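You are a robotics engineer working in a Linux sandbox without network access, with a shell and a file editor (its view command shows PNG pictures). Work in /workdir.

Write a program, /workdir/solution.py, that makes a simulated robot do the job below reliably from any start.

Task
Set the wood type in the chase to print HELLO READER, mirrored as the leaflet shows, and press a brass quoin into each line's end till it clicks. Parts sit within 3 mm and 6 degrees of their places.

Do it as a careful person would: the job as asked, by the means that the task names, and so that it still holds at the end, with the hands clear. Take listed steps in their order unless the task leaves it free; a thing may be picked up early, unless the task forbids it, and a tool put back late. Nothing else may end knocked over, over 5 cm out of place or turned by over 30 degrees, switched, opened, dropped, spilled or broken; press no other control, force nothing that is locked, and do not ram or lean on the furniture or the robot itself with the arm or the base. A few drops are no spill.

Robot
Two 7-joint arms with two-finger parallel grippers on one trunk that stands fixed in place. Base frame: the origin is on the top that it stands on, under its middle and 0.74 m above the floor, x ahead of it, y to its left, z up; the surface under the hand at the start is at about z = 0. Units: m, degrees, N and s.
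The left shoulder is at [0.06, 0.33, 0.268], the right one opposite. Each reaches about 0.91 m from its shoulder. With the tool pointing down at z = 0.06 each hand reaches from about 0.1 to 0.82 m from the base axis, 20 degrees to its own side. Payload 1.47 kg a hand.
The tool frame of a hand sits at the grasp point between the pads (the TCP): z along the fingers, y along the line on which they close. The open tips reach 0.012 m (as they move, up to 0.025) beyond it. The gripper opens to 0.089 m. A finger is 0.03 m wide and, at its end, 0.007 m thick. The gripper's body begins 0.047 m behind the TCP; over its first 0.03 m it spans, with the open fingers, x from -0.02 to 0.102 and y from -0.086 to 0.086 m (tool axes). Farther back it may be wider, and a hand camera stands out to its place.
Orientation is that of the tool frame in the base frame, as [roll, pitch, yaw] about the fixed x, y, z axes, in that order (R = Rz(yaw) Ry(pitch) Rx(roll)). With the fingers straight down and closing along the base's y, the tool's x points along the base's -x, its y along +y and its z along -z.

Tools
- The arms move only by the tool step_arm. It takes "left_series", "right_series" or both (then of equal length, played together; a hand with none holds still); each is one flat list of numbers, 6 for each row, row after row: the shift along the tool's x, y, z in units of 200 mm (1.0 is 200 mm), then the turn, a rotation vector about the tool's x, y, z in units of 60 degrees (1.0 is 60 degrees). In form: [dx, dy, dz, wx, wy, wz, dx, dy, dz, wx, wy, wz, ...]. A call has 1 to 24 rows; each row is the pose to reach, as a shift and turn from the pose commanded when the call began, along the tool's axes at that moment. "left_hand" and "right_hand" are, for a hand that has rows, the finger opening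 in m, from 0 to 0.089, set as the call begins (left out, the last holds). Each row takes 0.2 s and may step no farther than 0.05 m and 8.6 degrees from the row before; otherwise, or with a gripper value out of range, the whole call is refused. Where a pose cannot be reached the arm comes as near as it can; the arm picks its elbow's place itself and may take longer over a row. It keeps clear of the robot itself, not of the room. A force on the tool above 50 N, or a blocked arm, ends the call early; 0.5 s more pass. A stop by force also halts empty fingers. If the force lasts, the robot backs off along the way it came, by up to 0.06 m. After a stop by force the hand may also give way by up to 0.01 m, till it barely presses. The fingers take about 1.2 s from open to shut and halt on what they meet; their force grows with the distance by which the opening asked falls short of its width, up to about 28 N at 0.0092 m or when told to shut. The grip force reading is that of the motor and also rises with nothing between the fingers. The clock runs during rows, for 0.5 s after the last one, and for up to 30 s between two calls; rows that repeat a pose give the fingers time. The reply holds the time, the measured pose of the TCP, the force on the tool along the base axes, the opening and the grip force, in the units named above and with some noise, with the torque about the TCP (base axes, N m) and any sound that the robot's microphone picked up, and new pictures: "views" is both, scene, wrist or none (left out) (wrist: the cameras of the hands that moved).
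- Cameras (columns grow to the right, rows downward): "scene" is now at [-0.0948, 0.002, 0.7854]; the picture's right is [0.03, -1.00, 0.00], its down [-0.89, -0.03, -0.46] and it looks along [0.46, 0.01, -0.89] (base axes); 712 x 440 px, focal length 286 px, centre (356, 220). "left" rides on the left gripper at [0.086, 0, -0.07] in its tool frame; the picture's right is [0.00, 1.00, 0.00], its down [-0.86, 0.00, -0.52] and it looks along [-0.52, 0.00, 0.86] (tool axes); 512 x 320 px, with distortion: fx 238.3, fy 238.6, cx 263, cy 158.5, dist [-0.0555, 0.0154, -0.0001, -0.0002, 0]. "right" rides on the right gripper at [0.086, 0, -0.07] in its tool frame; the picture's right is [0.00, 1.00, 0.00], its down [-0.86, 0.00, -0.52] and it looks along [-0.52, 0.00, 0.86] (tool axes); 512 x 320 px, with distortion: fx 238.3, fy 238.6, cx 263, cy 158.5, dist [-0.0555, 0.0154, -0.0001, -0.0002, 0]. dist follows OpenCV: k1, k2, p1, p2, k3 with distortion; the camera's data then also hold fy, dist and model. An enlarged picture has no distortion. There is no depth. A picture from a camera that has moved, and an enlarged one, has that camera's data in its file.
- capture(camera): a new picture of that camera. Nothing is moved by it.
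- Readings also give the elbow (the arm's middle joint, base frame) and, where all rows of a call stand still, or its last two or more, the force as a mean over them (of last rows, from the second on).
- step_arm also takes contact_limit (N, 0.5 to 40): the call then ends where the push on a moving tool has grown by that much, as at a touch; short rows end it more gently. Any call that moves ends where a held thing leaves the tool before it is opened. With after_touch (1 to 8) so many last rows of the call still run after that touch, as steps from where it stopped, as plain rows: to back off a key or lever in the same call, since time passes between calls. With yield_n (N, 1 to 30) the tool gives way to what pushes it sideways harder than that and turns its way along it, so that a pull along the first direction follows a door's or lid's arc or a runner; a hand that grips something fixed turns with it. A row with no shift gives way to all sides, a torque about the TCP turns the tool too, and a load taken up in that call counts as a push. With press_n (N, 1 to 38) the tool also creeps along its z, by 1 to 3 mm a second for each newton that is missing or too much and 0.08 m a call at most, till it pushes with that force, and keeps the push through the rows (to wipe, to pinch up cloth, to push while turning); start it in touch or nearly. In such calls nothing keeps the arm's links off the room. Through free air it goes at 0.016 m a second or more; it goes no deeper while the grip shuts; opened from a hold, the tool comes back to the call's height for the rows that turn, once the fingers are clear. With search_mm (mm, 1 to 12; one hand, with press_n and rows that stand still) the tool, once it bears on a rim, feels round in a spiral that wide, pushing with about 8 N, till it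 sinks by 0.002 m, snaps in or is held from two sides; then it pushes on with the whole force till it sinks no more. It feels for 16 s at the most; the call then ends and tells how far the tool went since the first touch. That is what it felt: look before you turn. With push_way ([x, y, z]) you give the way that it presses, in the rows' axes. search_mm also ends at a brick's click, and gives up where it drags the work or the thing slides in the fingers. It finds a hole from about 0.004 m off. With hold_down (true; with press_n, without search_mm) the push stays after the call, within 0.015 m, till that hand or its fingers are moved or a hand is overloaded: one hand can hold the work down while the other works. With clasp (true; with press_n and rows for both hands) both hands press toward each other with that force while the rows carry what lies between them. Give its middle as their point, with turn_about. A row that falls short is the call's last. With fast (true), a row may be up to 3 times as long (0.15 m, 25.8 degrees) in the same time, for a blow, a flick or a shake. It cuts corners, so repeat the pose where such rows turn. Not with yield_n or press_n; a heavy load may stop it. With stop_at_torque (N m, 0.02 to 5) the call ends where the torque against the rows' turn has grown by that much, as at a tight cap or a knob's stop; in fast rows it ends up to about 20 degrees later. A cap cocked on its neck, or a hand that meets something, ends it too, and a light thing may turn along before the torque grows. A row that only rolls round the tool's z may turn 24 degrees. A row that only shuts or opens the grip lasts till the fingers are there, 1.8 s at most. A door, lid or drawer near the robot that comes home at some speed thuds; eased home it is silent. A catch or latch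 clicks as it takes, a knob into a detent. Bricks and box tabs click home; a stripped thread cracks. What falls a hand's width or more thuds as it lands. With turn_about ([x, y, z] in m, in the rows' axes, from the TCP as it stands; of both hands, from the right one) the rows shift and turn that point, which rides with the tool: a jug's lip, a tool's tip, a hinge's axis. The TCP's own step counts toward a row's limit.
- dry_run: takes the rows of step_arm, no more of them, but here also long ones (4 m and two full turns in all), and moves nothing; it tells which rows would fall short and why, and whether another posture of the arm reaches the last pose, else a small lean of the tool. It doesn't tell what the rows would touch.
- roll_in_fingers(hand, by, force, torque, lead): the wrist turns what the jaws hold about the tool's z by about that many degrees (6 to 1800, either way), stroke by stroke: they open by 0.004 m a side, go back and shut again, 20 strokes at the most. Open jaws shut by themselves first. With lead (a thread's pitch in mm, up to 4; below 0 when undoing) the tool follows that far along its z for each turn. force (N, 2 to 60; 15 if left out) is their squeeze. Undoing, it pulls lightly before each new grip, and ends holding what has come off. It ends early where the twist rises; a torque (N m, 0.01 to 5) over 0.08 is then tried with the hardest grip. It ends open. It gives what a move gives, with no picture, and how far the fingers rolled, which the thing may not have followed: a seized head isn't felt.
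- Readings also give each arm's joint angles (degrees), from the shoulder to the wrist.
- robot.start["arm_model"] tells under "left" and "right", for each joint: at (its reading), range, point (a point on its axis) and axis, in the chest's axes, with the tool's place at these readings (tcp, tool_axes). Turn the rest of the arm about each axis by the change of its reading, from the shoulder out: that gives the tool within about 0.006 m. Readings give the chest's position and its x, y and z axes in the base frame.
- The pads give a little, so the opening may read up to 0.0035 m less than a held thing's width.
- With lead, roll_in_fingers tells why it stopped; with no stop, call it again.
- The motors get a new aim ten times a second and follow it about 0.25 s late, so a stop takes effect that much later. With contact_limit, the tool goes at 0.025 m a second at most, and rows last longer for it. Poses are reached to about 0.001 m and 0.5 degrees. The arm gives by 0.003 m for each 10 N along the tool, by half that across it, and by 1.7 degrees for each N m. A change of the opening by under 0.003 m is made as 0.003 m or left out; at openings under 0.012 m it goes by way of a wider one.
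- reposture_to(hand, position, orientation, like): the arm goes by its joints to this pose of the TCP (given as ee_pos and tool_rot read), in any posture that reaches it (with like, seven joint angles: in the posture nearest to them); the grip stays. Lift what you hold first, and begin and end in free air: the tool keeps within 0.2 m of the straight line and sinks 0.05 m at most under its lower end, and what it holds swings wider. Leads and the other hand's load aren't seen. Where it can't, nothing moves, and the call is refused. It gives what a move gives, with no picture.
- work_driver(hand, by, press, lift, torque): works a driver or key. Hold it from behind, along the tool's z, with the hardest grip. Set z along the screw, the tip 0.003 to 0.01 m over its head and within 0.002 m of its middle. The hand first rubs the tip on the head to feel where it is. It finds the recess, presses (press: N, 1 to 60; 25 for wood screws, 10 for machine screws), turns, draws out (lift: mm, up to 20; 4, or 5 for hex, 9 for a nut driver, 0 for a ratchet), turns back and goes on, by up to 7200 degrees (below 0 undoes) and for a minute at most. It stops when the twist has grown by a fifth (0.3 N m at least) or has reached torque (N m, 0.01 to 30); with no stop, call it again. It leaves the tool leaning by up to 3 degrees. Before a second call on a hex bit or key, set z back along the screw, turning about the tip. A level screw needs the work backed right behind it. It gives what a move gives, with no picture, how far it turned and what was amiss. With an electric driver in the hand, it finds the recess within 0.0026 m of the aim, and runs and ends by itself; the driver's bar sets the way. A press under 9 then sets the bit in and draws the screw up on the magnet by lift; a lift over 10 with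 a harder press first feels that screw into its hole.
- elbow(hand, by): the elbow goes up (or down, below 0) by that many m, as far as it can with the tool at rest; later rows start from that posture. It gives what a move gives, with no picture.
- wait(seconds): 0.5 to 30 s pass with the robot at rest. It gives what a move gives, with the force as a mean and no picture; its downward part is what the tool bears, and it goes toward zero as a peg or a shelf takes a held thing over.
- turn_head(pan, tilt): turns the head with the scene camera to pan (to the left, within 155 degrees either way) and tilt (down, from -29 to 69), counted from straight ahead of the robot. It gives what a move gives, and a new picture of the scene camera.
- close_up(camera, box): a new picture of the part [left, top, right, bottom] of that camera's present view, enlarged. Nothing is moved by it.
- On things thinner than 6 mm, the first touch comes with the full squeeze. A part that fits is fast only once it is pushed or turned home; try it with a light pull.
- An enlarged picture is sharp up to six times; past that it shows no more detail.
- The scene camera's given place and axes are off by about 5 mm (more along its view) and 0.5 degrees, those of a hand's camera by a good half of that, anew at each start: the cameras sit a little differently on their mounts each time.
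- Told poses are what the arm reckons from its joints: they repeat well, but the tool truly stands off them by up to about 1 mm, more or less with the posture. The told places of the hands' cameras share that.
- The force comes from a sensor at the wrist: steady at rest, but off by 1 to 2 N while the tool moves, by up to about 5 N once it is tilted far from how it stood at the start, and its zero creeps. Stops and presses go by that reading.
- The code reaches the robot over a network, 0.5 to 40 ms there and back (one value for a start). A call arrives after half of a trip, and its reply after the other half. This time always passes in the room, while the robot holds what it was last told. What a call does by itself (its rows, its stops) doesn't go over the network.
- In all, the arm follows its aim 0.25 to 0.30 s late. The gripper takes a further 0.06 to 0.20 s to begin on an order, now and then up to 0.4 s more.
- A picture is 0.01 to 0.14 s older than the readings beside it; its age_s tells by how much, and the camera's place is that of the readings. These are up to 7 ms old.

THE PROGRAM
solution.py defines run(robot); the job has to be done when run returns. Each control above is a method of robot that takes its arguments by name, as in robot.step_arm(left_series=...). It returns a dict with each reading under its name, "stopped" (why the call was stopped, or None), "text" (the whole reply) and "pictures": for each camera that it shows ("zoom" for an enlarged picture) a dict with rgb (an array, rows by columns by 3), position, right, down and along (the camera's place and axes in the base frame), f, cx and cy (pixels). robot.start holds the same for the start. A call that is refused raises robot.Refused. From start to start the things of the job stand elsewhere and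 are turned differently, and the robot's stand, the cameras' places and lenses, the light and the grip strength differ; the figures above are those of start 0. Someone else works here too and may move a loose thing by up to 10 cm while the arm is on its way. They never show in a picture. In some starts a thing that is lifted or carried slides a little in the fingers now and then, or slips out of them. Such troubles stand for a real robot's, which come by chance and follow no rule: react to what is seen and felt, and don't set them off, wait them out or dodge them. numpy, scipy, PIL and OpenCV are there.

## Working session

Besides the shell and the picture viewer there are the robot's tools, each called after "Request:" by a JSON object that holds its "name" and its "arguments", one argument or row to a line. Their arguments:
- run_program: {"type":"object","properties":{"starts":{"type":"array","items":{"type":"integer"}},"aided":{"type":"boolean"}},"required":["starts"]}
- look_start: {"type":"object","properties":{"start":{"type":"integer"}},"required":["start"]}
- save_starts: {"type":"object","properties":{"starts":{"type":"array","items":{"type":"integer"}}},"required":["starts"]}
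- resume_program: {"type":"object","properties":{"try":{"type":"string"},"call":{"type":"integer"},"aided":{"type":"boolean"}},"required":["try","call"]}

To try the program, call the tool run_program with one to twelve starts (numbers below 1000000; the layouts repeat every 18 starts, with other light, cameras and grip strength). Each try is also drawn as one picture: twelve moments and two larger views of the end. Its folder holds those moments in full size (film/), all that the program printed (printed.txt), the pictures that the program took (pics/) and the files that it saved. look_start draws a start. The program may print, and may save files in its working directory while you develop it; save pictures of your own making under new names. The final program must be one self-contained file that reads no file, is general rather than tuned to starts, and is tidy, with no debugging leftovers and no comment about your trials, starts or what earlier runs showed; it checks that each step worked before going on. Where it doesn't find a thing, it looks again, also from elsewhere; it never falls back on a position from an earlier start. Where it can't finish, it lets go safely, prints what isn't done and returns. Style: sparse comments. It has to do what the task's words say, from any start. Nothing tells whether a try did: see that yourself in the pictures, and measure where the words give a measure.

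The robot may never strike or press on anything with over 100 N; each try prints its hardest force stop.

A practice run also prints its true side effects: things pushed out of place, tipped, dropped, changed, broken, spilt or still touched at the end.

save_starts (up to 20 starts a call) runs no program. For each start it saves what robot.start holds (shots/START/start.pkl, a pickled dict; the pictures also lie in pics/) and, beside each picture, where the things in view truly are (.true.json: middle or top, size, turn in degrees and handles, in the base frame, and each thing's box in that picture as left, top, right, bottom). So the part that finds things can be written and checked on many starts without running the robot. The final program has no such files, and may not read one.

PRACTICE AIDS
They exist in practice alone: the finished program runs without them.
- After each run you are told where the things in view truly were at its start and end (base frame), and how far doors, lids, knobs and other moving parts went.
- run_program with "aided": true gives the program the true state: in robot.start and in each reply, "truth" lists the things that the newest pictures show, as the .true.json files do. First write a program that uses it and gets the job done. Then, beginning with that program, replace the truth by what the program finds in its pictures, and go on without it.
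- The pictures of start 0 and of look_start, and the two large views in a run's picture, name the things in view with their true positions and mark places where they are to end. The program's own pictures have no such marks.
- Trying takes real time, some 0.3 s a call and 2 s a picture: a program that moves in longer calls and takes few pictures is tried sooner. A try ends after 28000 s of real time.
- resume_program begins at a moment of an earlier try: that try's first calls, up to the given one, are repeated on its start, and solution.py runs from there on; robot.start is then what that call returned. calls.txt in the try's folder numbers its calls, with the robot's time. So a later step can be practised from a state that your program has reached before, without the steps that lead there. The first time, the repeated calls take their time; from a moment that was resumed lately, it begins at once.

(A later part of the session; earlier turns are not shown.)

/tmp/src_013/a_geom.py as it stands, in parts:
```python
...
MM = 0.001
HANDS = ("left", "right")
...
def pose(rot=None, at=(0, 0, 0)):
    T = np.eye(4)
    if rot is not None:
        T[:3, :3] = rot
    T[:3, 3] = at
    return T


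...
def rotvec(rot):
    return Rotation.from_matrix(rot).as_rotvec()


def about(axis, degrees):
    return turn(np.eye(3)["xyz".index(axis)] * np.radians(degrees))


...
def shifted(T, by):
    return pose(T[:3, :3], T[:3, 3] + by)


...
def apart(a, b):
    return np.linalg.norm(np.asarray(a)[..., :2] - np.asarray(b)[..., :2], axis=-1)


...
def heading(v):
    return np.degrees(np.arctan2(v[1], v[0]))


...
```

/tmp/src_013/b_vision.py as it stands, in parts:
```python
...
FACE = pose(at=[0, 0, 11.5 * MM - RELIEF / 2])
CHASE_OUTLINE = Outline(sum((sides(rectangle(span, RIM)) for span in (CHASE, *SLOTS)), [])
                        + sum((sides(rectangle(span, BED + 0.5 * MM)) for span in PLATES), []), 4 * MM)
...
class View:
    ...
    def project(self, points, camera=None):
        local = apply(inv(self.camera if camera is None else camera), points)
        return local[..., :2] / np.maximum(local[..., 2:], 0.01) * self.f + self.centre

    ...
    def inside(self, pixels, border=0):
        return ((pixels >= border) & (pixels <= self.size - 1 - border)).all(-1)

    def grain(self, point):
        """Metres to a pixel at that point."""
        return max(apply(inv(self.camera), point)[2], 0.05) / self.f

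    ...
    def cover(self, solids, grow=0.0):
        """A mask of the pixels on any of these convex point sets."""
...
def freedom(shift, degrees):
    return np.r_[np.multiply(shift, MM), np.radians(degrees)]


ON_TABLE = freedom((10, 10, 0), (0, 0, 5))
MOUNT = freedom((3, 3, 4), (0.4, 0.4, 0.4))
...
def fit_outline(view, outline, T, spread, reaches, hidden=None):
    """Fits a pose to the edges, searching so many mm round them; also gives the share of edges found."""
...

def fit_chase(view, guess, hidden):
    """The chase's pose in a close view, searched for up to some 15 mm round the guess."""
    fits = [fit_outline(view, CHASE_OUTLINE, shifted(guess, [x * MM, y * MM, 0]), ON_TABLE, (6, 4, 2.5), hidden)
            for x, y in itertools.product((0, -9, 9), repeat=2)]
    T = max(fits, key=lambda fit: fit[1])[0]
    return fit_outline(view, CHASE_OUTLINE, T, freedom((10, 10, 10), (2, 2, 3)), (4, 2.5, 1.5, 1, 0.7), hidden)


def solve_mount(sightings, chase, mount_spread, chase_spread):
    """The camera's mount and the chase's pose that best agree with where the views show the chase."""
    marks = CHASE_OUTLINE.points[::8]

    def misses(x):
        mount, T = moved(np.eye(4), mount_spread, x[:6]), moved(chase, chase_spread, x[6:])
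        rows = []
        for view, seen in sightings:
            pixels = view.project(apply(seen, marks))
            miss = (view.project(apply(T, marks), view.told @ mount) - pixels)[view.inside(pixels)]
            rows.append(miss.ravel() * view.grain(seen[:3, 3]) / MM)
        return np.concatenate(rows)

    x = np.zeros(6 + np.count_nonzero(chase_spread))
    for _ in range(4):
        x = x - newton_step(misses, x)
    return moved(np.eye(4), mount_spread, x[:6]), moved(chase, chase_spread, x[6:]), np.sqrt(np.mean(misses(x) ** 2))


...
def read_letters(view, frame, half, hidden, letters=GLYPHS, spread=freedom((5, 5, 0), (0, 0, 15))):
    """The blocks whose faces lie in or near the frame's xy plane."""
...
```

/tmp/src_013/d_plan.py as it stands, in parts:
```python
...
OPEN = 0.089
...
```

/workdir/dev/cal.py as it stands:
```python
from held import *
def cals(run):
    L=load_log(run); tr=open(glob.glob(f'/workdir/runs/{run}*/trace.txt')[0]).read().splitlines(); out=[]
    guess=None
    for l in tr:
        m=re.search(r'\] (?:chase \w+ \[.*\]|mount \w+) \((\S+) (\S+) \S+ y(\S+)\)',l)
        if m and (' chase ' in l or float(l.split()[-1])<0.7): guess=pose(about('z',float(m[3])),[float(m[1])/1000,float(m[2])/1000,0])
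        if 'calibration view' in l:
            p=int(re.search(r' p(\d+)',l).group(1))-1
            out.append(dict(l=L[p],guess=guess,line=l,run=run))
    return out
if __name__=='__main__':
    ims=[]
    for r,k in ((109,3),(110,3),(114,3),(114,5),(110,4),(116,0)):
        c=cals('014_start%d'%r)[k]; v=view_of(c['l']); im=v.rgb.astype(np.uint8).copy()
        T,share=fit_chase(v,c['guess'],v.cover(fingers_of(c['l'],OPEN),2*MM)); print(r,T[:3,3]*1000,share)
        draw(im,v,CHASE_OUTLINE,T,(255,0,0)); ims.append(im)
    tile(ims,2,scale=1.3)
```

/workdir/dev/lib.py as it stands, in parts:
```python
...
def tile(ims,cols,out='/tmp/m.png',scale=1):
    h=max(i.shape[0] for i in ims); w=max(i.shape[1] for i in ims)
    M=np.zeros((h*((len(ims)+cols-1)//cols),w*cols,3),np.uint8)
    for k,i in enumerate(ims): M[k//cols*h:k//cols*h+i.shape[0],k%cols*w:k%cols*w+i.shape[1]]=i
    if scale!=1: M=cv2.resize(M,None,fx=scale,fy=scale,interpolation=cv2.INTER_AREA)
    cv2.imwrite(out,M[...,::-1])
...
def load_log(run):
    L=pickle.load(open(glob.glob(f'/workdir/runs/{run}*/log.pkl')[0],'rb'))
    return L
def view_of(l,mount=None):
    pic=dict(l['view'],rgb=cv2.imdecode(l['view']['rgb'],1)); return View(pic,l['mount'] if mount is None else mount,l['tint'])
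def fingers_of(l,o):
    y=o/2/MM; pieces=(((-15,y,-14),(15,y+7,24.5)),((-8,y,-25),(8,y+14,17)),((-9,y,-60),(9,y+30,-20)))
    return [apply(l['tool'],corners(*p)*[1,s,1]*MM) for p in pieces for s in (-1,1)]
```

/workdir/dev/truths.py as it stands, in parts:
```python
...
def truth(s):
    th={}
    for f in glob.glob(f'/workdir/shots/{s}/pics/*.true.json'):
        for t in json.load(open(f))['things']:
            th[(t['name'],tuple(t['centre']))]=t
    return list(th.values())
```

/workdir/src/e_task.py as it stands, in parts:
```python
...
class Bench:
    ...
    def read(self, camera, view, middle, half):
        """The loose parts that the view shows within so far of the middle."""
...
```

View /tmp/m.png

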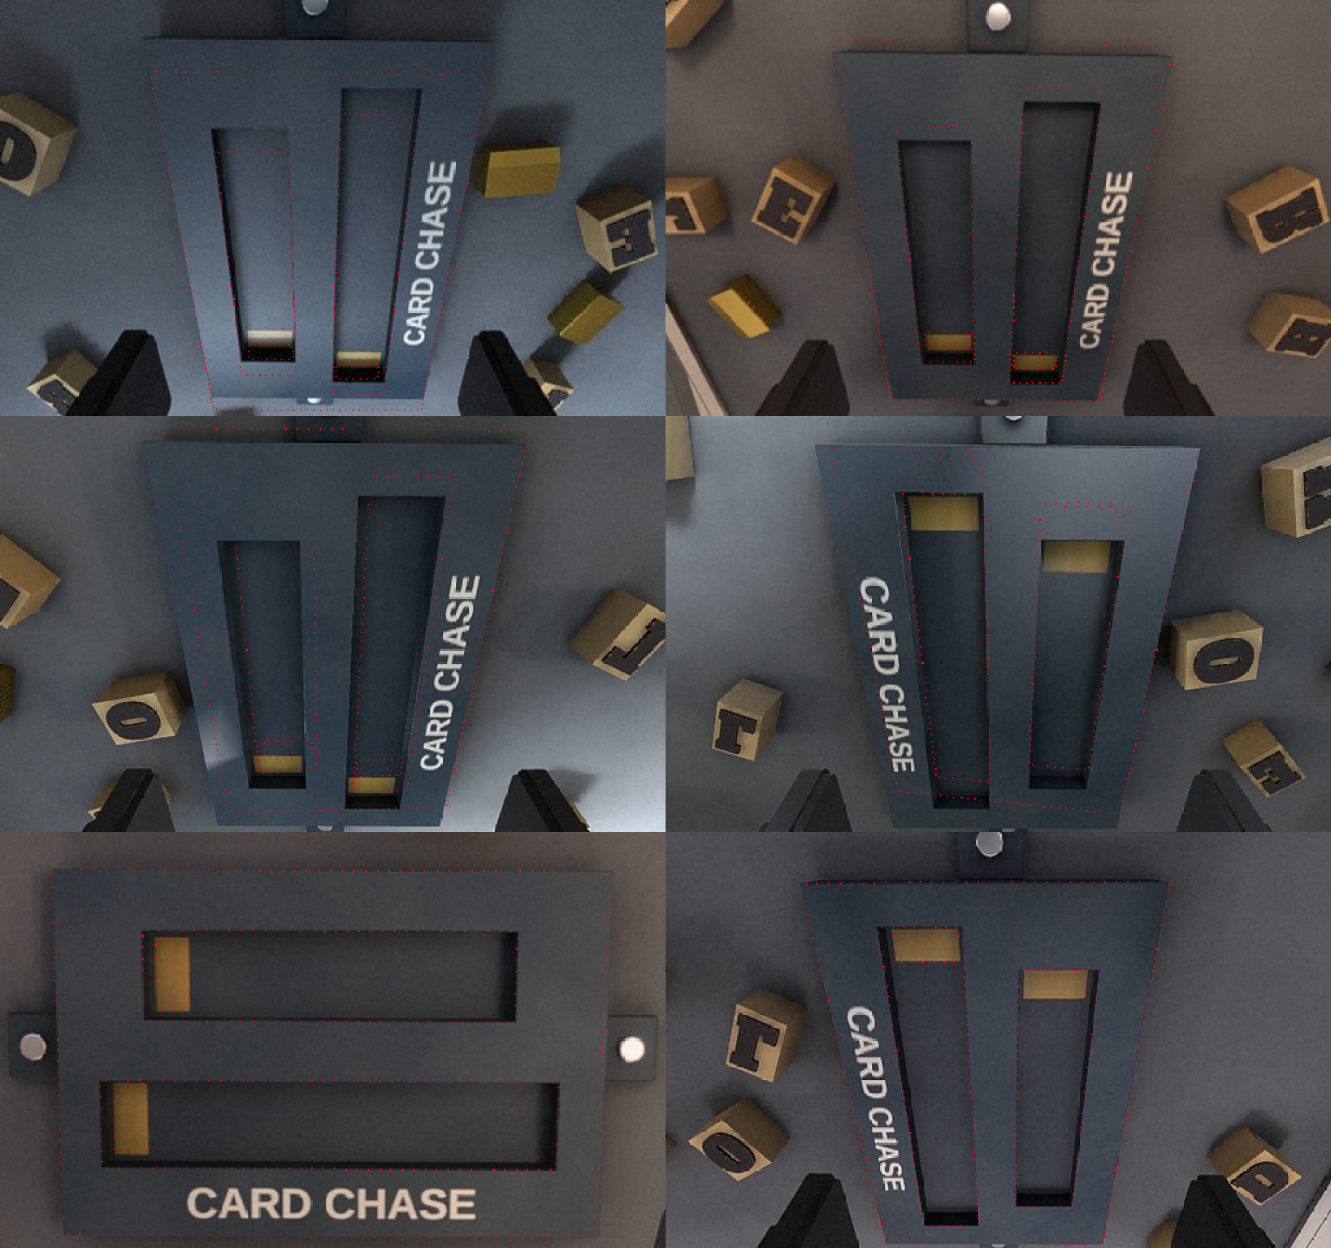

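```bash
cd /workdir; python - <<'EOF'
p='src/b_vision.py'; s=open(p).read()
a=s.index('def fit_chase'); b=s.index('def solve_mount')
s=s[:a]+'''def fit_chase(view, guess, hidden):
    """The chase's pose in a close view, searched for up to some 15 mm round the guess."""
    fits = []
    for x, y in itertools.product((0, -9, 9), repeat=2):
        T, _ = fit_outline(view, CHASE_OUTLINE, shifted(guess, [x * MM, y * MM, 0]), freedom((10, 10, 10), (0, 0, 3)),
                           (8, 6, 4, 2.5), hidden)
        fits.append(fit_outline(view, CHASE_OUTLINE, T, freedom((10, 10, 10), (2, 2, 3)), (2.5, 1.5, 1, 0.7), hidden))
    return max(fits, key=lambda fit: fit[1])


'''+s[b:]
open(p,'w').write(s)
EOF
cd dev; cat > cal2.py <<'EOF'
from cal import *
TRUE={s:pose(about('z',-90),[0.318,0.02+dy,0]) for s,dy in ((109,0),(112,0),(113,0),(114,.1),(115,0),(116,.05),(117,0),(118,0),(120,-.3))}
out={}
for s in range(109,121):
    C=cals('014_start%d'%s)
    for hand in HANDS:
        S=[]; t=time.time()
        for c in C:
            if c['l']['camera']!=hand: continue
            v=view_of(c['l'],I4); T,share=fit_chase(v,c['guess'],v.cover(fingers_of(c['l'],OPEN),2*MM)); S.append((v,T,share))
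        m,ch,rms=solve_mount([x[:2] for x in S],c['guess'],MOUNT,ON_TABLE)
        out[s,hand]=([(x[0].told,x[1],x[2]) for x in S],m,ch)
        print(s,hand[0],[round(x[2],2) for x in S],'z',np.array([x[1][2,3]*1000 for x in S]).round(1),'yaw',np.array([heading(x[1][:3,0]) for x in S]).round(1),'|',ch[:2,3]*1000,round(heading(ch[:3,0]),2),m[:3,3]*1000,(rotvec(m[:3,:3])*1000).round(1),round(rms,2),'%.1fs'%(time.time()-t))
pickle.dump(out,open('/tmp/cal2.pkl','wb'))
EOF
python cal2.py
```

```text
109 l [0.88, 0.77, 0.81] z [-0.3 -0.5 -0.7] yaw [-90.  -89.9 -90. ] | [317.54  20.29] -89.72 [-1.12  1.16 -0.54] [ 6.4  3.7 -4.3] 0.15 2.7s
109 r [0.8, 0.79, 0.83, 0.84] z [-3.7 -4.4 -2.7 -4.1] yaw [-90.1 -90.2 -90.1 -90.1] | [318.21  19.04] -89.88 [ 2.58  0.94 -3.71] [ 3.  -0.6 -4.7] 0.28 3.4s
110 l [0.77, 0.79, 0.79] z [ 0.  -1.6 -0. ] yaw [-44.8 -44.8 -44.8] | [ 282.32 -113.73] -44.54 [ 0.58  0.47 -0.7 ] [ 6.5  3.8 -3.3] 0.16 2.2s
110 r [0.84, 0.81, 0.82] z [-6.5 -8.8 -6.2] yaw [-44.8 -44.9 -44.8] | [ 280.64 -113.02] -44.8 [ 1.41 -1.86 -8.16] [-3.   0.2 -1.3] 0.19 2.4s
111 l [0.86, 0.8, 0.86] z [-0.4  0.4 -0.1] yaw [-45.1 -45.1 -45.1] | [ 352.56 -185.3 ] -45.0 [-3.01  1.71  0.16] [ 5.5  0.3 -2.3] 0.14 2.5s
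111 r [0.86, 0.79, 0.85, 0.9] z [5.7 3.8 5.4 4.2] yaw [-45.2 -45.3 -45.2 -45.3] | [ 352.42 -184.58] -45.04 [-0.89 -3.12  3.69] [ 5.6  1.4 -3.3] 0.29 3.6s
112 l [0.83, 0.76, 0.77] z [0.3 1.2 0.3] yaw [-90.2 -90.2 -90.2] | [317.8   20.12] -89.94 [-2.11  2.77  1.55] [ 4.4  2.8 -4.9] 0.15 2.6s
112 r [0.73, 0.74, 0.84] z [1.6 1.9 2. ] yaw [-90.3 -90.4 -90.3] | [315.9   20.41] -90.37 [ 0.93 -2.91  0.62] [ 0.  -2.1  0.3] 0.2 2.5s
113 l [0.74, 0.78, 0.77] z [1.9 0.7 2.6] yaw [-90.  -90.1 -90.1] | [317.31  20.86] -89.48 [-4.21 -0.8   1.75] [ 2.6  9.  -7.9] 0.21 2.4s
113 r [0.79, 0.77, 0.74] z [3.6 3.  3.6] yaw [-90.1 -90.1 -90.1] | [316.78  20.76] -89.94 [0.4  0.49 4.  ] [ 3.   3.4 -1.5] 0.18 2.6s
114 l [0.85, 0.81, 0.86] z [-2.5 -3.3 -2.4] yaw [-90. -90. -90.] | [316.91 120.96] -89.76 [ 0.74  1.72 -2.64] [ 7.   1.2 -4. ] 0.12 2.4s
114 r [0.86, 0.82, 0.88, 0.87, 0.86] z [8.2 7.4 8.  7.9 8. ] yaw [-90.4 -90.2 -90.3 -90.3 -90.3] | [317.02 120.09] -90.07 [-2.88 -1.84  7.54] [ 5.7  5.3 -2.5] 0.34 4.1s
115 l [0.87, 0.81, 0.85] z [1.1 1.3 1. ] yaw [-89.9 -89.9 -89.9] | [318.08  18.66] -89.96 [0.64 1.71 2.1 ] [ 1.3 -0.9  0. ] 0.15 2.3s
115 r [0.83, 0.83, 0.85] z [0.7 1.  0.4] yaw [-90.3 -90.2 -90.2] | [318.69  19.11] -89.85 [0.67 1.74 1.61] [-0.1  5.8 -5.2] 0.14 2.3s
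116 l [0.84, 0.77, 0.86] z [4.7 4.7 5.2] yaw [-90.1 -90.2 -90.1] | [317.89  69.26] -89.74 [-3.25 -0.95  5.47] [-3.   2.9 -6.5] 0.17 2.3s
116 r [0.85, 0.77, 0.81] z [ 0.3 -0.9  0.5] yaw [-89.8 -90.  -89.8] | [318.72  69.99] -89.8 [-2.89 -1.69 -0.49] [-0.8 -3.3 -2.8] 0.15 2.3s
117 l [0.84, 0.75, 0.72] z [-0.   0.5  0.6] yaw [-90. -90. -90.] | [317.1   19.93] -89.74 [ 0.52 -1.6  -0.48] [ 0.1  2.1 -3.7] 0.16 2.4s
117 r [0.76, 0.8, 0.85] z [1.  0.6 0.7] yaw [-90.  -90.2 -90.1] | [317.99  19.55] -89.92 [-1.16  0.05  0.62] [ 3.5  0.3 -3.7] 0.14 2.4s
118 l [0.87, 0.8, 0.86] z [2.1 2.5 2.4] yaw [-90.1 -90.  -90.1] | [318.84  19.69] -90.03 [ 0.91 -1.49  1.94] [-1.   2.7 -0.3] 0.14 2.3s
118 r [0.8, 0.81, 0.81] z [1.9 0.3 1.6] yaw [-89.6 -89.7 -89.5] | [318.96  20.68] -89.68 [ 2.04 -1.01  1.29] [ 0.5 -7.  -1.5] 0.18 2.2s
119 l [0.85, 0.82, 0.85] z [-3.3 -4.9 -2.8] yaw [-45.1 -45.2 -45.2] | [ 281.67 -115.15] -44.87 [-1.93  0.2  -4.34] [ 7.3  3.2 -4.9] 0.18 2.2s
119 r [0.84, 0.84, 0.83, 0.87] z [1.4 0.9 1.5 1.5] yaw [-45.1 -45.  -45.1 -45.1] | [ 281.92 -114.57] -45.1 [-0.47 -0.4   1.11] [3.2 1.4 0.6] 0.1 2.9s
120 l [0.86, 0.83, 0.8] z [-3.7 -5.9 -4.3] yaw [-89.9 -89.9 -89.9] | [ 319.13 -280.88] -89.89 [ 3.08 -0.72 -5.85] [ 6.7  0.9 -0.3] 0.19 2.3s
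120 r [0.73, 0.74, 0.8] z [-3.4 -3.2 -3.1] yaw [-90.3 -90.4 -90.4] | [ 318.94 -279.96] -90.16 [ 1.25  1.16 -3.4 ] [ 4.7  5.8 -1.4] 0.24 2.3s
```

```bash
cd /workdir/runs; f() { cut -c1-${3:-190} 014_start$1/trace.txt | sed -n "$2"; }; echo 114; grep -n "scan\|missing\|parts\|leaflet\|clutter" 014_start114/trace.txt | cut -c1-200 | head -44; echo 119; grep -v "calibration\|clutter" 014_start119/trace.txt | cut -c1-170 | grep -v "scan \w* $" | tail -50
```

```text
114
4:[46 p4 t18] leaflet (0.0 220.0 0.0 y-2.0) 0.8756822
5:[46 p4 t18] clutter scene (414.5 -367.5 0.0 y90.0) [ 64.5  40.5 190. ]
6:[46 p4 t18] clutter scene (314.0 -540.0 0.0 y90.0) [ 60.  30. 190.]
7:[46 p4 t18] clutter scene (278.0 -334.5 0.0 y90.0) [91.5 51.  28. ]
8:[46 p4 t18] clutter scene (315.5 -621.0 0.0 y90.0) [27.  34.5 28. ]
9:[46 p4 t18] clutter scene (276.5 -705.0 0.0 y90.0) [45.  49.5 28. ]
10:[46 p4 t18] clutter left (279.5 -277.5 0.0 y0.0) [49.5 46.5 28. ]
11:[46 p4 t18] clutter right (407.0 -358.5 0.0 y90.0) [ 61.5  30.  190. ]
12:[46 p4 t18] clutter right (291.5 -532.5 0.0 y90.0) [ 52.5  31.5 190. ]
13:[46 p4 t18] clutter right (279.5 -331.5 0.0 y90.0) [91.5 49.5 28. ]
14:[46 p4 t18] clutter right (291.5 -609.0 0.0 y90.0) [27.  34.5 28. ]
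15:[46 p4 t18] clutter right (278.0 -705.0 0.0 y90.0) [45. 51. 28.]
37:[136 p13 t73] leaflet (6.0 215.0 0.0 y-0.0) 1.0592695
38:[136 p13 t73] clutter scene (410.0 -355.5 0.0 y90.0) [ 64.5  39.  190. ]
39:[136 p13 t73] clutter scene (312.5 -526.5 0.0 y90.0) [ 58.5  28.5 190. ]
40:[136 p13 t73] clutter scene (276.5 -324.0 0.0 y90.0) [90.  49.5 28. ]
41:[136 p13 t73] clutter scene (312.5 -606.0 0.0 y90.0) [27.  34.5 28. ]
42:[136 p13 t73] clutter scene (273.5 -696.0 0.0 y90.0) [54.  49.5 28. ]
43:[136 p13 t73] clutter left (285.5 -279.0 0.0 y90.0) [45.  49.5 28. ]
44:[136 p13 t73] clutter right (404.0 -348.0 0.0 y90.0) [ 60.  30. 190.]
45:[136 p13 t73] clutter right (290.0 -520.5 0.0 y90.0) [ 49.5  30.  190. ]
46:[136 p13 t73] clutter right (279.5 -322.5 0.0 y90.0) [91.5 49.5 28. ]
47:[136 p13 t73] clutter right (288.5 -594.0 0.0 y90.0) [27.  34.5 28. ]
48:[136 p13 t73] clutter right (275.0 -696.0 0.0 y90.0) [54. 48. 28.]
49:[144 p14 t73] scan scene B0.97(253,286) R0.97(185,220) L0.98(188,98) O0.98(406,138) H0.97(188,282) R0.97(428,205) P0.97(387,345)
50:[146 p15 t73] scan scene L0.98(112,111) L0.98(188,98)
51:[152 p16 t73] scan scene E0.98(450,74) L0.98(188,98) O0.98(406,138) E0.98(328,-135) R0.97(428,205) q0.85(485,132) q0.95(401,-49)
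52:[154 p17 t73] scan scene L0.99(112,111) L0.98(188,98) F0.98(250,-162) A0.97(197,-69)
53:[156 p18 t73] scan left P0.94(386,345) B0.94(252,284)
54:[156 p19 t73] scan left H0.95(188,281) B0.90(252,284) B0.91(186,218)
55:[158 p20 t73] scan left O0.95(408,137) E0.94(452,73) R0.95(429,204) E0.93(332,-138)
56:[159 p21 t73] scan left L0.96(113,108) B0.92(252,284) L0.96(189,96) A0.96(200,-73) H0.90(188,281) B0.92(186,218)
57:[160 p22 t73] scan left E0.92(332,-138) F0.96(254,-166)
58:[162 p23 t73] scan left A0.98(200,-73) F0.96(254,-166)
59:[168 p24 t73] scan right O0.97(409,147) B0.97(254,301) P0.96(391,361) E0.95(453,81) R0.98(432,215) q0.90(489,140) q0.55(346,190) q0.71(293,205)
60:[171 p25 t73] scan right L0.99(110,123) B0.96(254,301) L0.99(188,109) H0.97(188,299) R0.97(185,234) q0.69(293,205)
61:[174 p26 t73] scan right F0.99(251,-157) E0.96(329,-131) q0.90(403,-43)
62:[175 p27 t73] scan right A0.98(197,-63) F0.98(251,-158)
63:[175 p27 t73] missing Counter({'E': 1, 'D': 1})
65:[179 p28 t91] scan left L0.95(187,96) A0.96(198,-72) L0.96(111,109) R0.90(184,219)
66:[179 p28 t91] missing Counter({'E': 1, 'D': 1})
68:[183 p29 t93] scan left 
69:[183 p29 t93] missing Counter({'E': 1, 'D': 1})
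71:[190 p30 t100] scan left L0.97(110,109) L0.97(186,97)
119
[402 p109 t284] scan right H0.97(391,-49) L0.99(388,-229) F0.98(438,-362) E0.96(358,5) L0.99(508,-280) q0.79(467,-128) q0.77(357,-325)
[403 p110 t284] scan right E0.97(161,-150) B0.98(120,-44) A0.98(203,-342) D0.96(190,42) R0.95(87,-129) E0.97(196,-211)
[403 p111 t284] scan right L0.98(508,-280) F0.98(438,-362) q0.77(357,-325)
[404 p112 t284] scan right A0.98(203,-342)
[404 p112 t284] missing Counter({'O': 1})
[407 p112 t292]   travel l 12 [ 50. -22.  35. 132.  -3.  65.  84.] [-1. -0.  1.  0.  0.  0. -0.] 
[407 p113 t292] scan left E0.96(160,-152) P0.98(171,92) D0.96(189,41) B0.98(119,-45) R0.96(86,-131) E0.96(195,-213)
[408 p114 t292] scan left E0.96(160,-152) P0.98(171,92) B0.97(119,-45) R0.95(86,-131)
[408 p114 t292] missing Counter({'O': 1})
[410 p114 t294]   travel l 5 [ 39.  -4.  28. 118. -14.  60.  73.] [ 1.  0. -1. -0. -0.  0.  0.] 
[411 p115 t294] scan left H0.98(389,-50) L0.99(387,-230) E0.96(357,4)
[411 p116 t294] scan left R0.99(87,-131) E0.96(160,-152) B0.96(119,-45)
[411 p116 t294] missing Counter({'O': 1})
[413 p116 t296]   travel l 5 [ 55.  19.  36.  93. -27.  73.  98.] [-1. -0.  1.  0. -0. -0. -0.] 
[413 p117 t296] scan left A0.98(202,-344) E0.96(160,-152) B0.97(119,-46) E0.97(195,-213)
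[414 p118 t296] scan left R0.95(86,-131) B0.97(119,-46) A0.98(202,-344) E0.95(159,-152) E0.97(195,-213)
[414 p118 t296] missing Counter({'O': 1})
[416 p118 t299]   travel l 8 [ 45. -40.  14. 148.  -4.  62.  58.] [-2. -1.  2.  0.  2. -0. -1.] 
[417 p119 t299] scan left E0.96(358,4) H0.97(390,-51) D0.96(189,40)
[418 p120 t299] scan left P0.98(172,92) D0.96(189,40)
[418 p120 t299] missing Counter({'O': 1})
[424 p120 t304]   travel l 10 [ 41. -31.  -4.  80. -11. 121.  32.] [ 1. -0. -1.  0. -0.  0.  0.] 
[427 p120 t307]   travel r 12 [ 71. -78.  35. 154.  19.  98.  83.] [ 0. -0. -0.  0.  0. -0. -0.] 
[427 p121 t307] scan right R0.97(87,-130) B0.97(120,-44)
[427 p121 t307] missing Counter({'O': 1})
[435 p121 t317]   travel r 31 [ 84.  -5.  11. 118. -15.  68. 100.] [ 3.  0. -3.  0. -0. -0. -0.] 
[435 p122 t317] scan right B0.98(120,-44) P0.97(173,93) D0.95(190,41)
[435 p122 t317] missing Counter({'O': 1})
[438 p122 t320]   travel r 12 [ 62. -64. -32. 155. -40.  77.  50.] [-2.  1.  1.  0.  1. -1. -1.] 
[440 p123 t320] scan right L0.98(388,-229) F0.98(438,-363) q0.82(467,-129) q0.62(357,-325)
[441 p124 t320] scan right R0.98(87,-130) A0.98(203,-343) E0.96(195,-212) E0.94(160,-151) q0.69(357,-325)
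[441 p124 t320] missing Counter({'O': 1})
[443 p124 t323]   travel r 8 [ 86.  -0. -37. 116. -14.  56.  57.] [ 3. -0. -3.  0. -0. -0.  0.] 
[444 p125 t323] scan right H0.96(390,-49) E0.96(358,5) q0.76(466,-128)
[445 p126 t323] scan right P0.98(172,93) E0.96(358,5) H0.97(390,-50) D0.95(189,42)
[445 p126 t323] missing Counter({'O': 1})
[447 p126 t326]   travel r 8 [101.  23. -25.  86.  -6.  70.  80.] [-1. -0.  1.  0. -1. -0.  0.] 
[447 p127 t326] scan right P0.98(172,93) D0.96(190,42)
[448 p128 t326] scan right P0.98(172,93) D0.96(190,41)
[448 p128 t326] missing Counter({'O': 1})
[449 p128 t326] missing Counter({'O': 1})
[452 p128 t330]   travel r 12 [ 83. -24. -48. 131. -31.  57.  50.] [-0.  0. -0. -0. -0. -0.  0.] 
[453 p129 t330] scan right R0.97(598,-205) L0.98(508,-280) q0.73(466,-129)
[454 p130 t330] scan right L0.99(388,-229) H0.97(390,-50) E0.97(196,-212) q0.70(466,-129) q0.44(360,-327)
[454 p130 t330] missing Counter({'O': 1})
[458 p130 t335]   travel r 11 [ 75. -34. -15.  79. -23. 126.  48.] [ 0.  0. -0. -0. -0.  0. -0.] 
[462 p130 t340]   travel l 13 [ 70. -79.  10. 153.  10. 104.  -1.] [11. -1.  6.  9.  6. -6. -2.] stopped in row 13 (left hand): the arm was blocked (forearm on something 
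[462 p130 t340] STOPPED stopped on the way: stopped in row 13 (left hand): the arm was blocked (forearm on something outside); the commanded pose is now the measured one
[465 p130 t343]   travel l 11 [ 36. -31.  -2.  80.  -9. 120.  29.] [ 1.  0. -0. -0. -1.  0.  1.] 
[465 p130 t343] END
```

View /workdir/runs/014_start119/film.png

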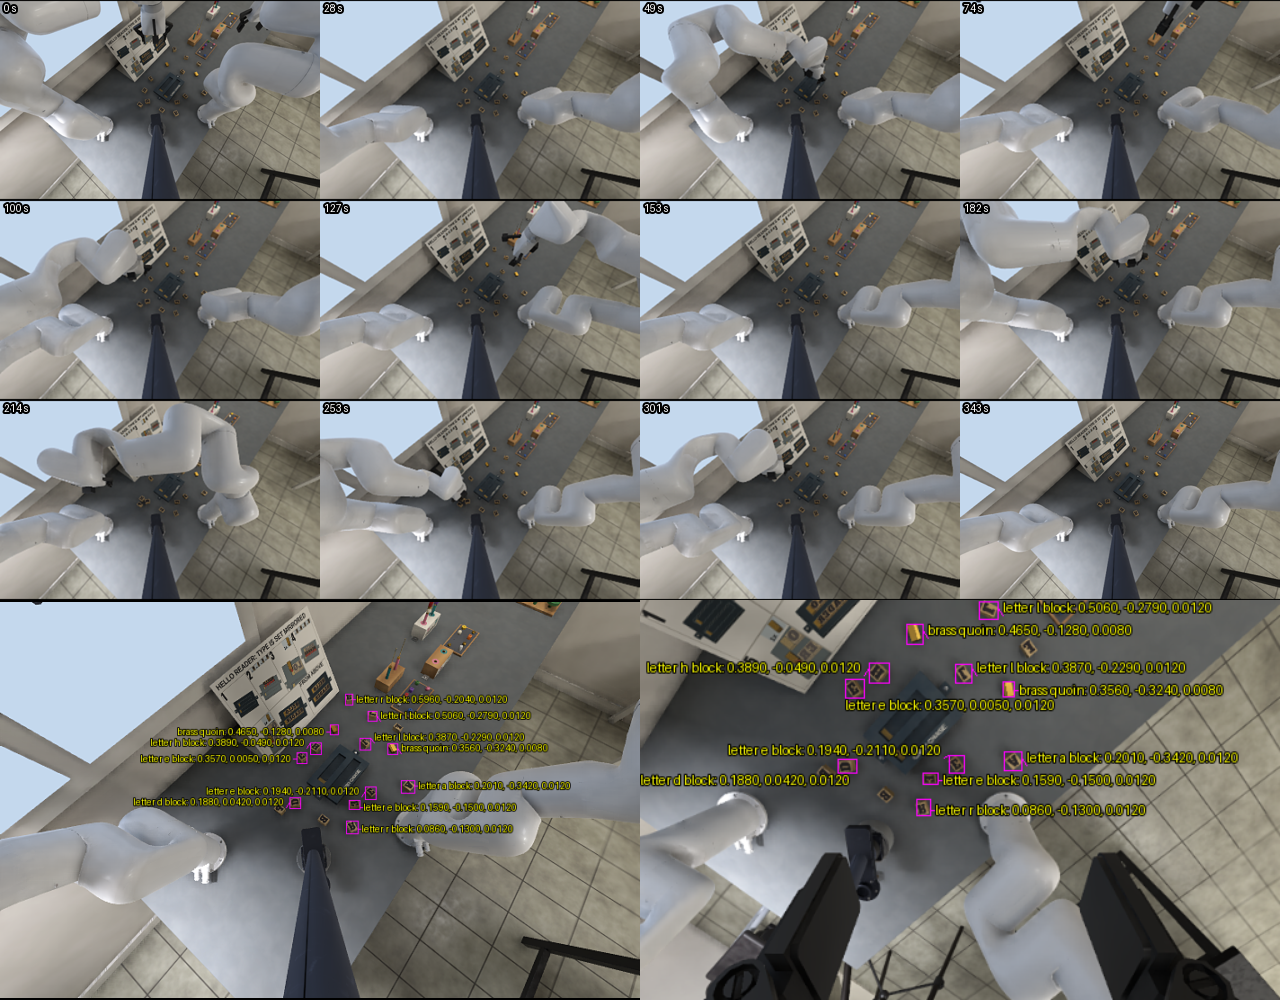

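```bash
cd /workdir/dev; cat > miss.py <<'EOF'
from held import *
for s in (11,6,12): print(s,[(t['name'].split()[1],t['centre'][:2]) for t in truth(s) if 'letter' in t['name'] or 'quoin' in t['name']])
ims=[]
for run,name,near in (('014_start119','letter o',None),('014_start114','letter d',None),('014_start114','letter e',(0.531,0.386))):
    L=load_log(run); n=0
    for i,l in enumerate(L[:140]):
        for t in l.get('truth') or []:
            if name in t['name'] and (near is None or apart(t['centre'],near)<0.02):
                v=view_of(l); 
                if n<8: print(run,i,l['camera'],t['centre'],v.project(np.array(t['centre'])),'grain %.2f'%(v.grain(np.array(t['centre']))*1000))
                if n in (0,2) and v.inside(v.project(np.array(t['centre']))):
                    im=v.rgb.astype(np.uint8).copy(); cv2.circle(im,tuple(v.project(np.array(t['centre'])).astype(int)),25,(255,0,0),1); ims.append(im)
                n+=1
tile(ims,2,scale=0.9)
EOF
python miss.py; grep -n "chase \|leaflet" ../runs/014_start119/trace.txt | cut -c1-150
```

```text
11 [('h', [0.269, 0.055]), ('e', [0.159, -0.15]), ('l', [0.387, -0.229]), ('l', [0.506, -0.279]), ('r', [0.596, -0.204]), ('e', [0.357, 0.005]), ('a', [0.201, -0.342]), ('d', [0.188, 0.042]), ('e', [0.194, -0.211]), ('r', [0.086, -0.13]), ('quoin', [0.465, -0.128]), ('quoin', [0.356, -0.324]), ('f', [0.437, -0.362])]
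6 [('h', [0.189, 0.282]), ('e', [0.451, 0.073]), ('l', [0.189, 0.097]), ('l', [0.112, 0.109]), ('o', [0.408, 0.137]), ('r', [0.185, 0.219]), ('e', [0.531, 0.386]), ('a', [0.199, -0.072]), ('d', [0.377, 0.492]), ('e', [0.33, -0.137]), ('r', [0.429, 0.204]), ('quoin', [0.404, -0.05]), ('quoin', [0.486, 0.132]), ('p', [0.387, 0.345]), ('b', [0.253, 0.285])]
12 [('h', [0.238, 0.087]), ('e', [0.388, -0.44]), ('l', [0.453, -0.092]), ('l', [0.266, -0.481]), ('o', [0.104, -0.004]), ('r', [0.218, -0.308]), ('e', [0.159, -0.05]), ('a', [0.46, -0.248]), ('d', [0.081, -0.141]), ('e', [0.503, -0.546]), ('r', [0.384, -0.17]), ('quoin', [0.207, -0.206]), ('quoin', [0.458, -0.332]), ('p', [0.387, -0.055]), ('b', [0.253, -0.115])]
014_start119 1 left [-0.116, 0.019, 0.012] [326.19 217.91] grain 3.48
014_start119 35 right [-0.116, 0.019, 0.012] [529.89 256.71] grain 0.78
014_start119 37 right [-0.116, 0.019, 0.012] [ 80.15 243.1 ] grain 0.86
014_start114 0 scene [0.377, 0.492, 0.012] [257.34 181.11] grain 3.33
014_start114 1 left [0.377, 0.492, 0.012] [171.87  64.6 ] grain 2.76
014_start114 2 right [0.377, 0.492, 0.012] [-6.13 63.67] grain 2.74
014_start114 3 scene [0.377, 0.492, 0.012] [-255.05  -38.49] grain 0.56
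014_start114 4 left [0.377, 0.492, 0.012] [ 1924.76 -9693.29] grain 0.16
014_start114 5 left [0.377, 0.492, 0.012] [-604.4    27.53] grain 0.43
014_start114 6 left [0.377, 0.492, 0.012] [208.16 454.11] grain 1.27
014_start114 7 right [0.377, 0.492, 0.012] [201.02 454.21] grain 1.26
014_start114 0 scene [0.531, 0.386, 0.012] [303.81 153.88] grain 3.53
014_start114 1 left [0.531, 0.386, 0.012] [205.72  -0.86] grain 2.54
014_start114 2 right [0.531, 0.386, 0.012] [12.11 -2.5 ] grain 2.52
014_start114 3 scene [0.531, 0.386, 0.012] [  21.31 -200.44] grain 0.59
014_start114 4 left [0.531, 0.386, 0.012] [ 1477.53 -1163.66] grain 0.17
014_start114 5 left [0.531, 0.386, 0.012] [-397.   -352.84] grain 0.41
014_start114 6 left [0.531, 0.386, 0.012] [ 59.49 412.62] grain 1.09
014_start114 7 right [0.531, 0.386, 0.012] [ 50.1  410.92] grain 1.08
3:[27 p4 t17] chase scene [0.8, 0.33, 0.25, 0.33] (279.0 -120.2 0.0 y-45.6) 0.927
4:[58 p4 t17] leaflet (90.0 215.0 0.0 y-0.0) 1.4795972
34:[146 p12 t77] leaflet (96.0 215.0 0.0 y2.0) 1.6548904
```

View /tmp/m.png

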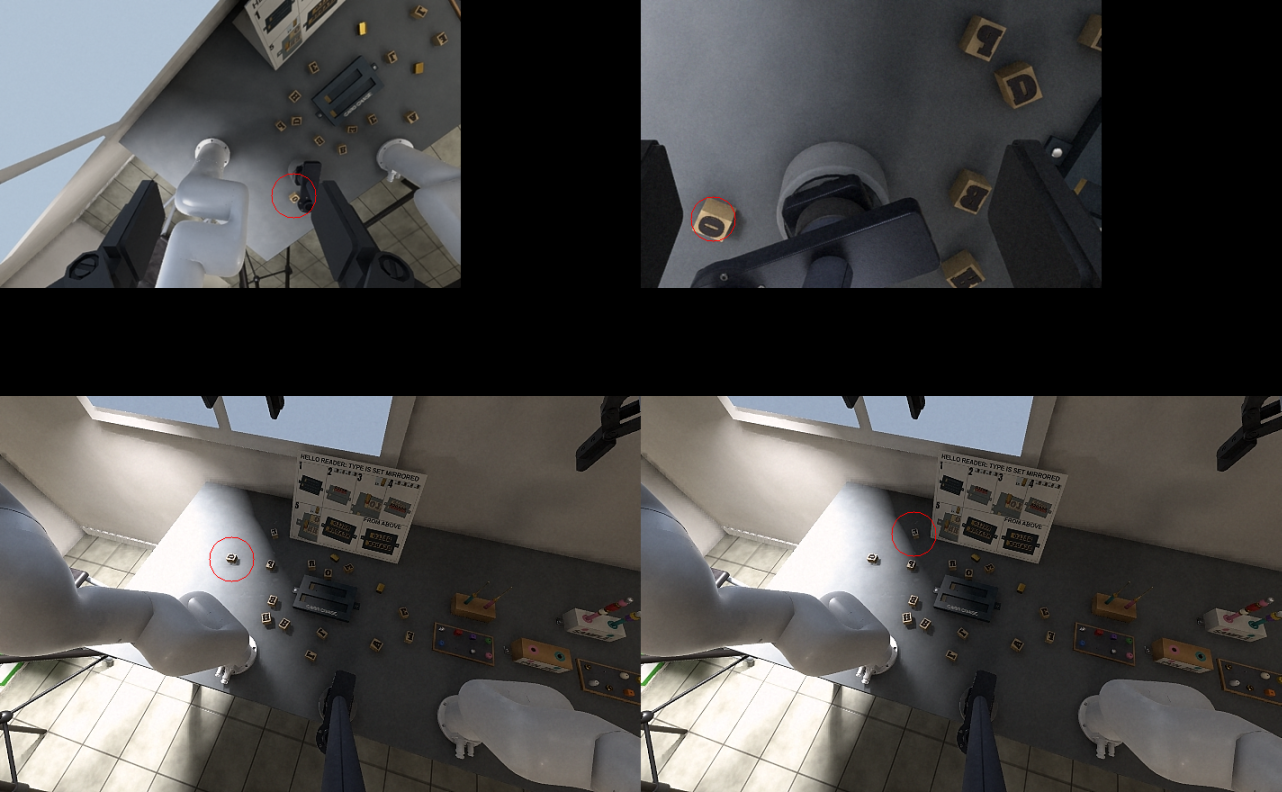

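```bash
cd /workdir/dev; cat > miss.py <<'EOF'
from held import *
ims=[]
L=load_log('014_start114')
for at in ((0.377,0.492,0.02),(0.531,0.386,0.02)):
    at=np.array(at); n=0
    for i,l in enumerate(L[:60]):
        v=view_of(l)
        if v.inside(v.project(at),15) and v.grain(at)<0.0016:
            f=read_letters(v,pose(at=[*at[:2],11.5*MM])@FACE,0.05,np.zeros(v.rgb.shape[:2],bool))
            p=v.project(at).astype(int); print(i,l['camera'],p,'grain %.2f'%(v.grain(at)*1000),[(q.kind,round(q.score,2),q.at) for q in f])
            if n<2:
                im=v.rgb.astype(np.uint8).copy(); cv2.circle(im,tuple(p),30,(255,0,0),1); ims.append(im)
            n+=1
tile(ims,2,scale=0.8)
EOF
python miss.py; grep -n "scan\|missing\|parts" ../runs/014_start114/trace.txt | sed -n '19,50p' | cut -c1-170
```

```text
13 scene [376 170] grain 1.11 []
17 left [220 177] grain 0.99 []
45 left [ 90 164] grain 0.80 []
49 left [222  44] grain 0.62 []
13 scene [515  89] grain 1.18 []
41 left [20 63] grain 0.75 [('E', np.float64(0.95), array([0.53, 0.39, 0.01]))]
69:[183 p29 t93] missing Counter({'E': 1, 'D': 1})
71:[190 p30 t100] scan left L0.97(110,109) L0.97(186,97)
72:[190 p31 t100] scan left R0.93(183,219)
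73:[190 p31 t100] missing Counter({'E': 1, 'D': 1})
75:[193 p32 t103] scan left E0.95(329,-137) A0.96(197,-72) F0.95(252,-165)
76:[194 p33 t103] scan left A0.96(197,-72) L0.95(187,96) E0.94(329,-137) L0.96(110,108)
77:[194 p33 t103] missing Counter({'E': 1, 'D': 1})
79:[197 p34 t105] scan left R0.94(183,219) L0.96(186,96) L0.97(110,109)
80:[198 p35 t105] scan left H0.90(186,281) R0.93(183,219) B0.90(250,285)
81:[198 p35 t105] missing Counter({'E': 1, 'D': 1})
83:[201 p36 t108] scan left A0.97(197,-73) E0.93(449,73)
84:[202 p37 t108] scan left L0.97(110,109) L0.96(187,96) E0.92(449,73) R0.90(183,219)
85:[202 p37 t108] missing Counter({'E': 1, 'D': 1})
87:[206 p38 t112] scan left F0.96(254,-164) A0.95(199,-71)
88:[206 p38 t112] missing Counter({'E': 1, 'D': 1})
90:[210 p39 t116] scan left B0.95(251,285) R0.93(184,218) H0.95(187,281) A0.87(-52,466)
91:[210 p39 t116] missing Counter({'E': 1, 'D': 1})
93:[213 p40 t120] scan left E0.92(451,74)
94:[214 p41 t120] scan left E0.94(331,-137) A0.95(200,-72) F0.95(254,-165)
95:[214 p41 t120] missing Counter({'E': 1, 'D': 1})
97:[216 p42 t122] scan left P0.96(385,345) O0.97(407,137) R0.94(428,204) E0.95(451,74) E0.95(529,387)
98:[217 p43 t122] scan left P0.97(385,345) B0.94(252,285) H0.89(187,281) L0.96(188,96) O0.96(407,137) R0.91(185,218)
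99:[217 p43 t122] missing Counter({'D': 1})
101:[221 p44 t126] scan left E0.94(332,-136)
102:[222 p45 t126] scan left E0.94(331,-136) F0.95(254,-164)
103:[222 p45 t126] missing Counter({'D': 1})
105:[226 p46 t131] scan left P0.94(385,345) R0.96(428,204)
106:[226 p47 t131] scan left H0.95(187,281) B0.94(251,284)
107:[226 p47 t131] missing Counter({'D': 1})
109:[229 p48 t134] scan left O0.96(407,137) E0.93(451,74)
110:[229 p48 t134] missing Counter({'D': 1})
112:[233 p49 t138] scan left 
```

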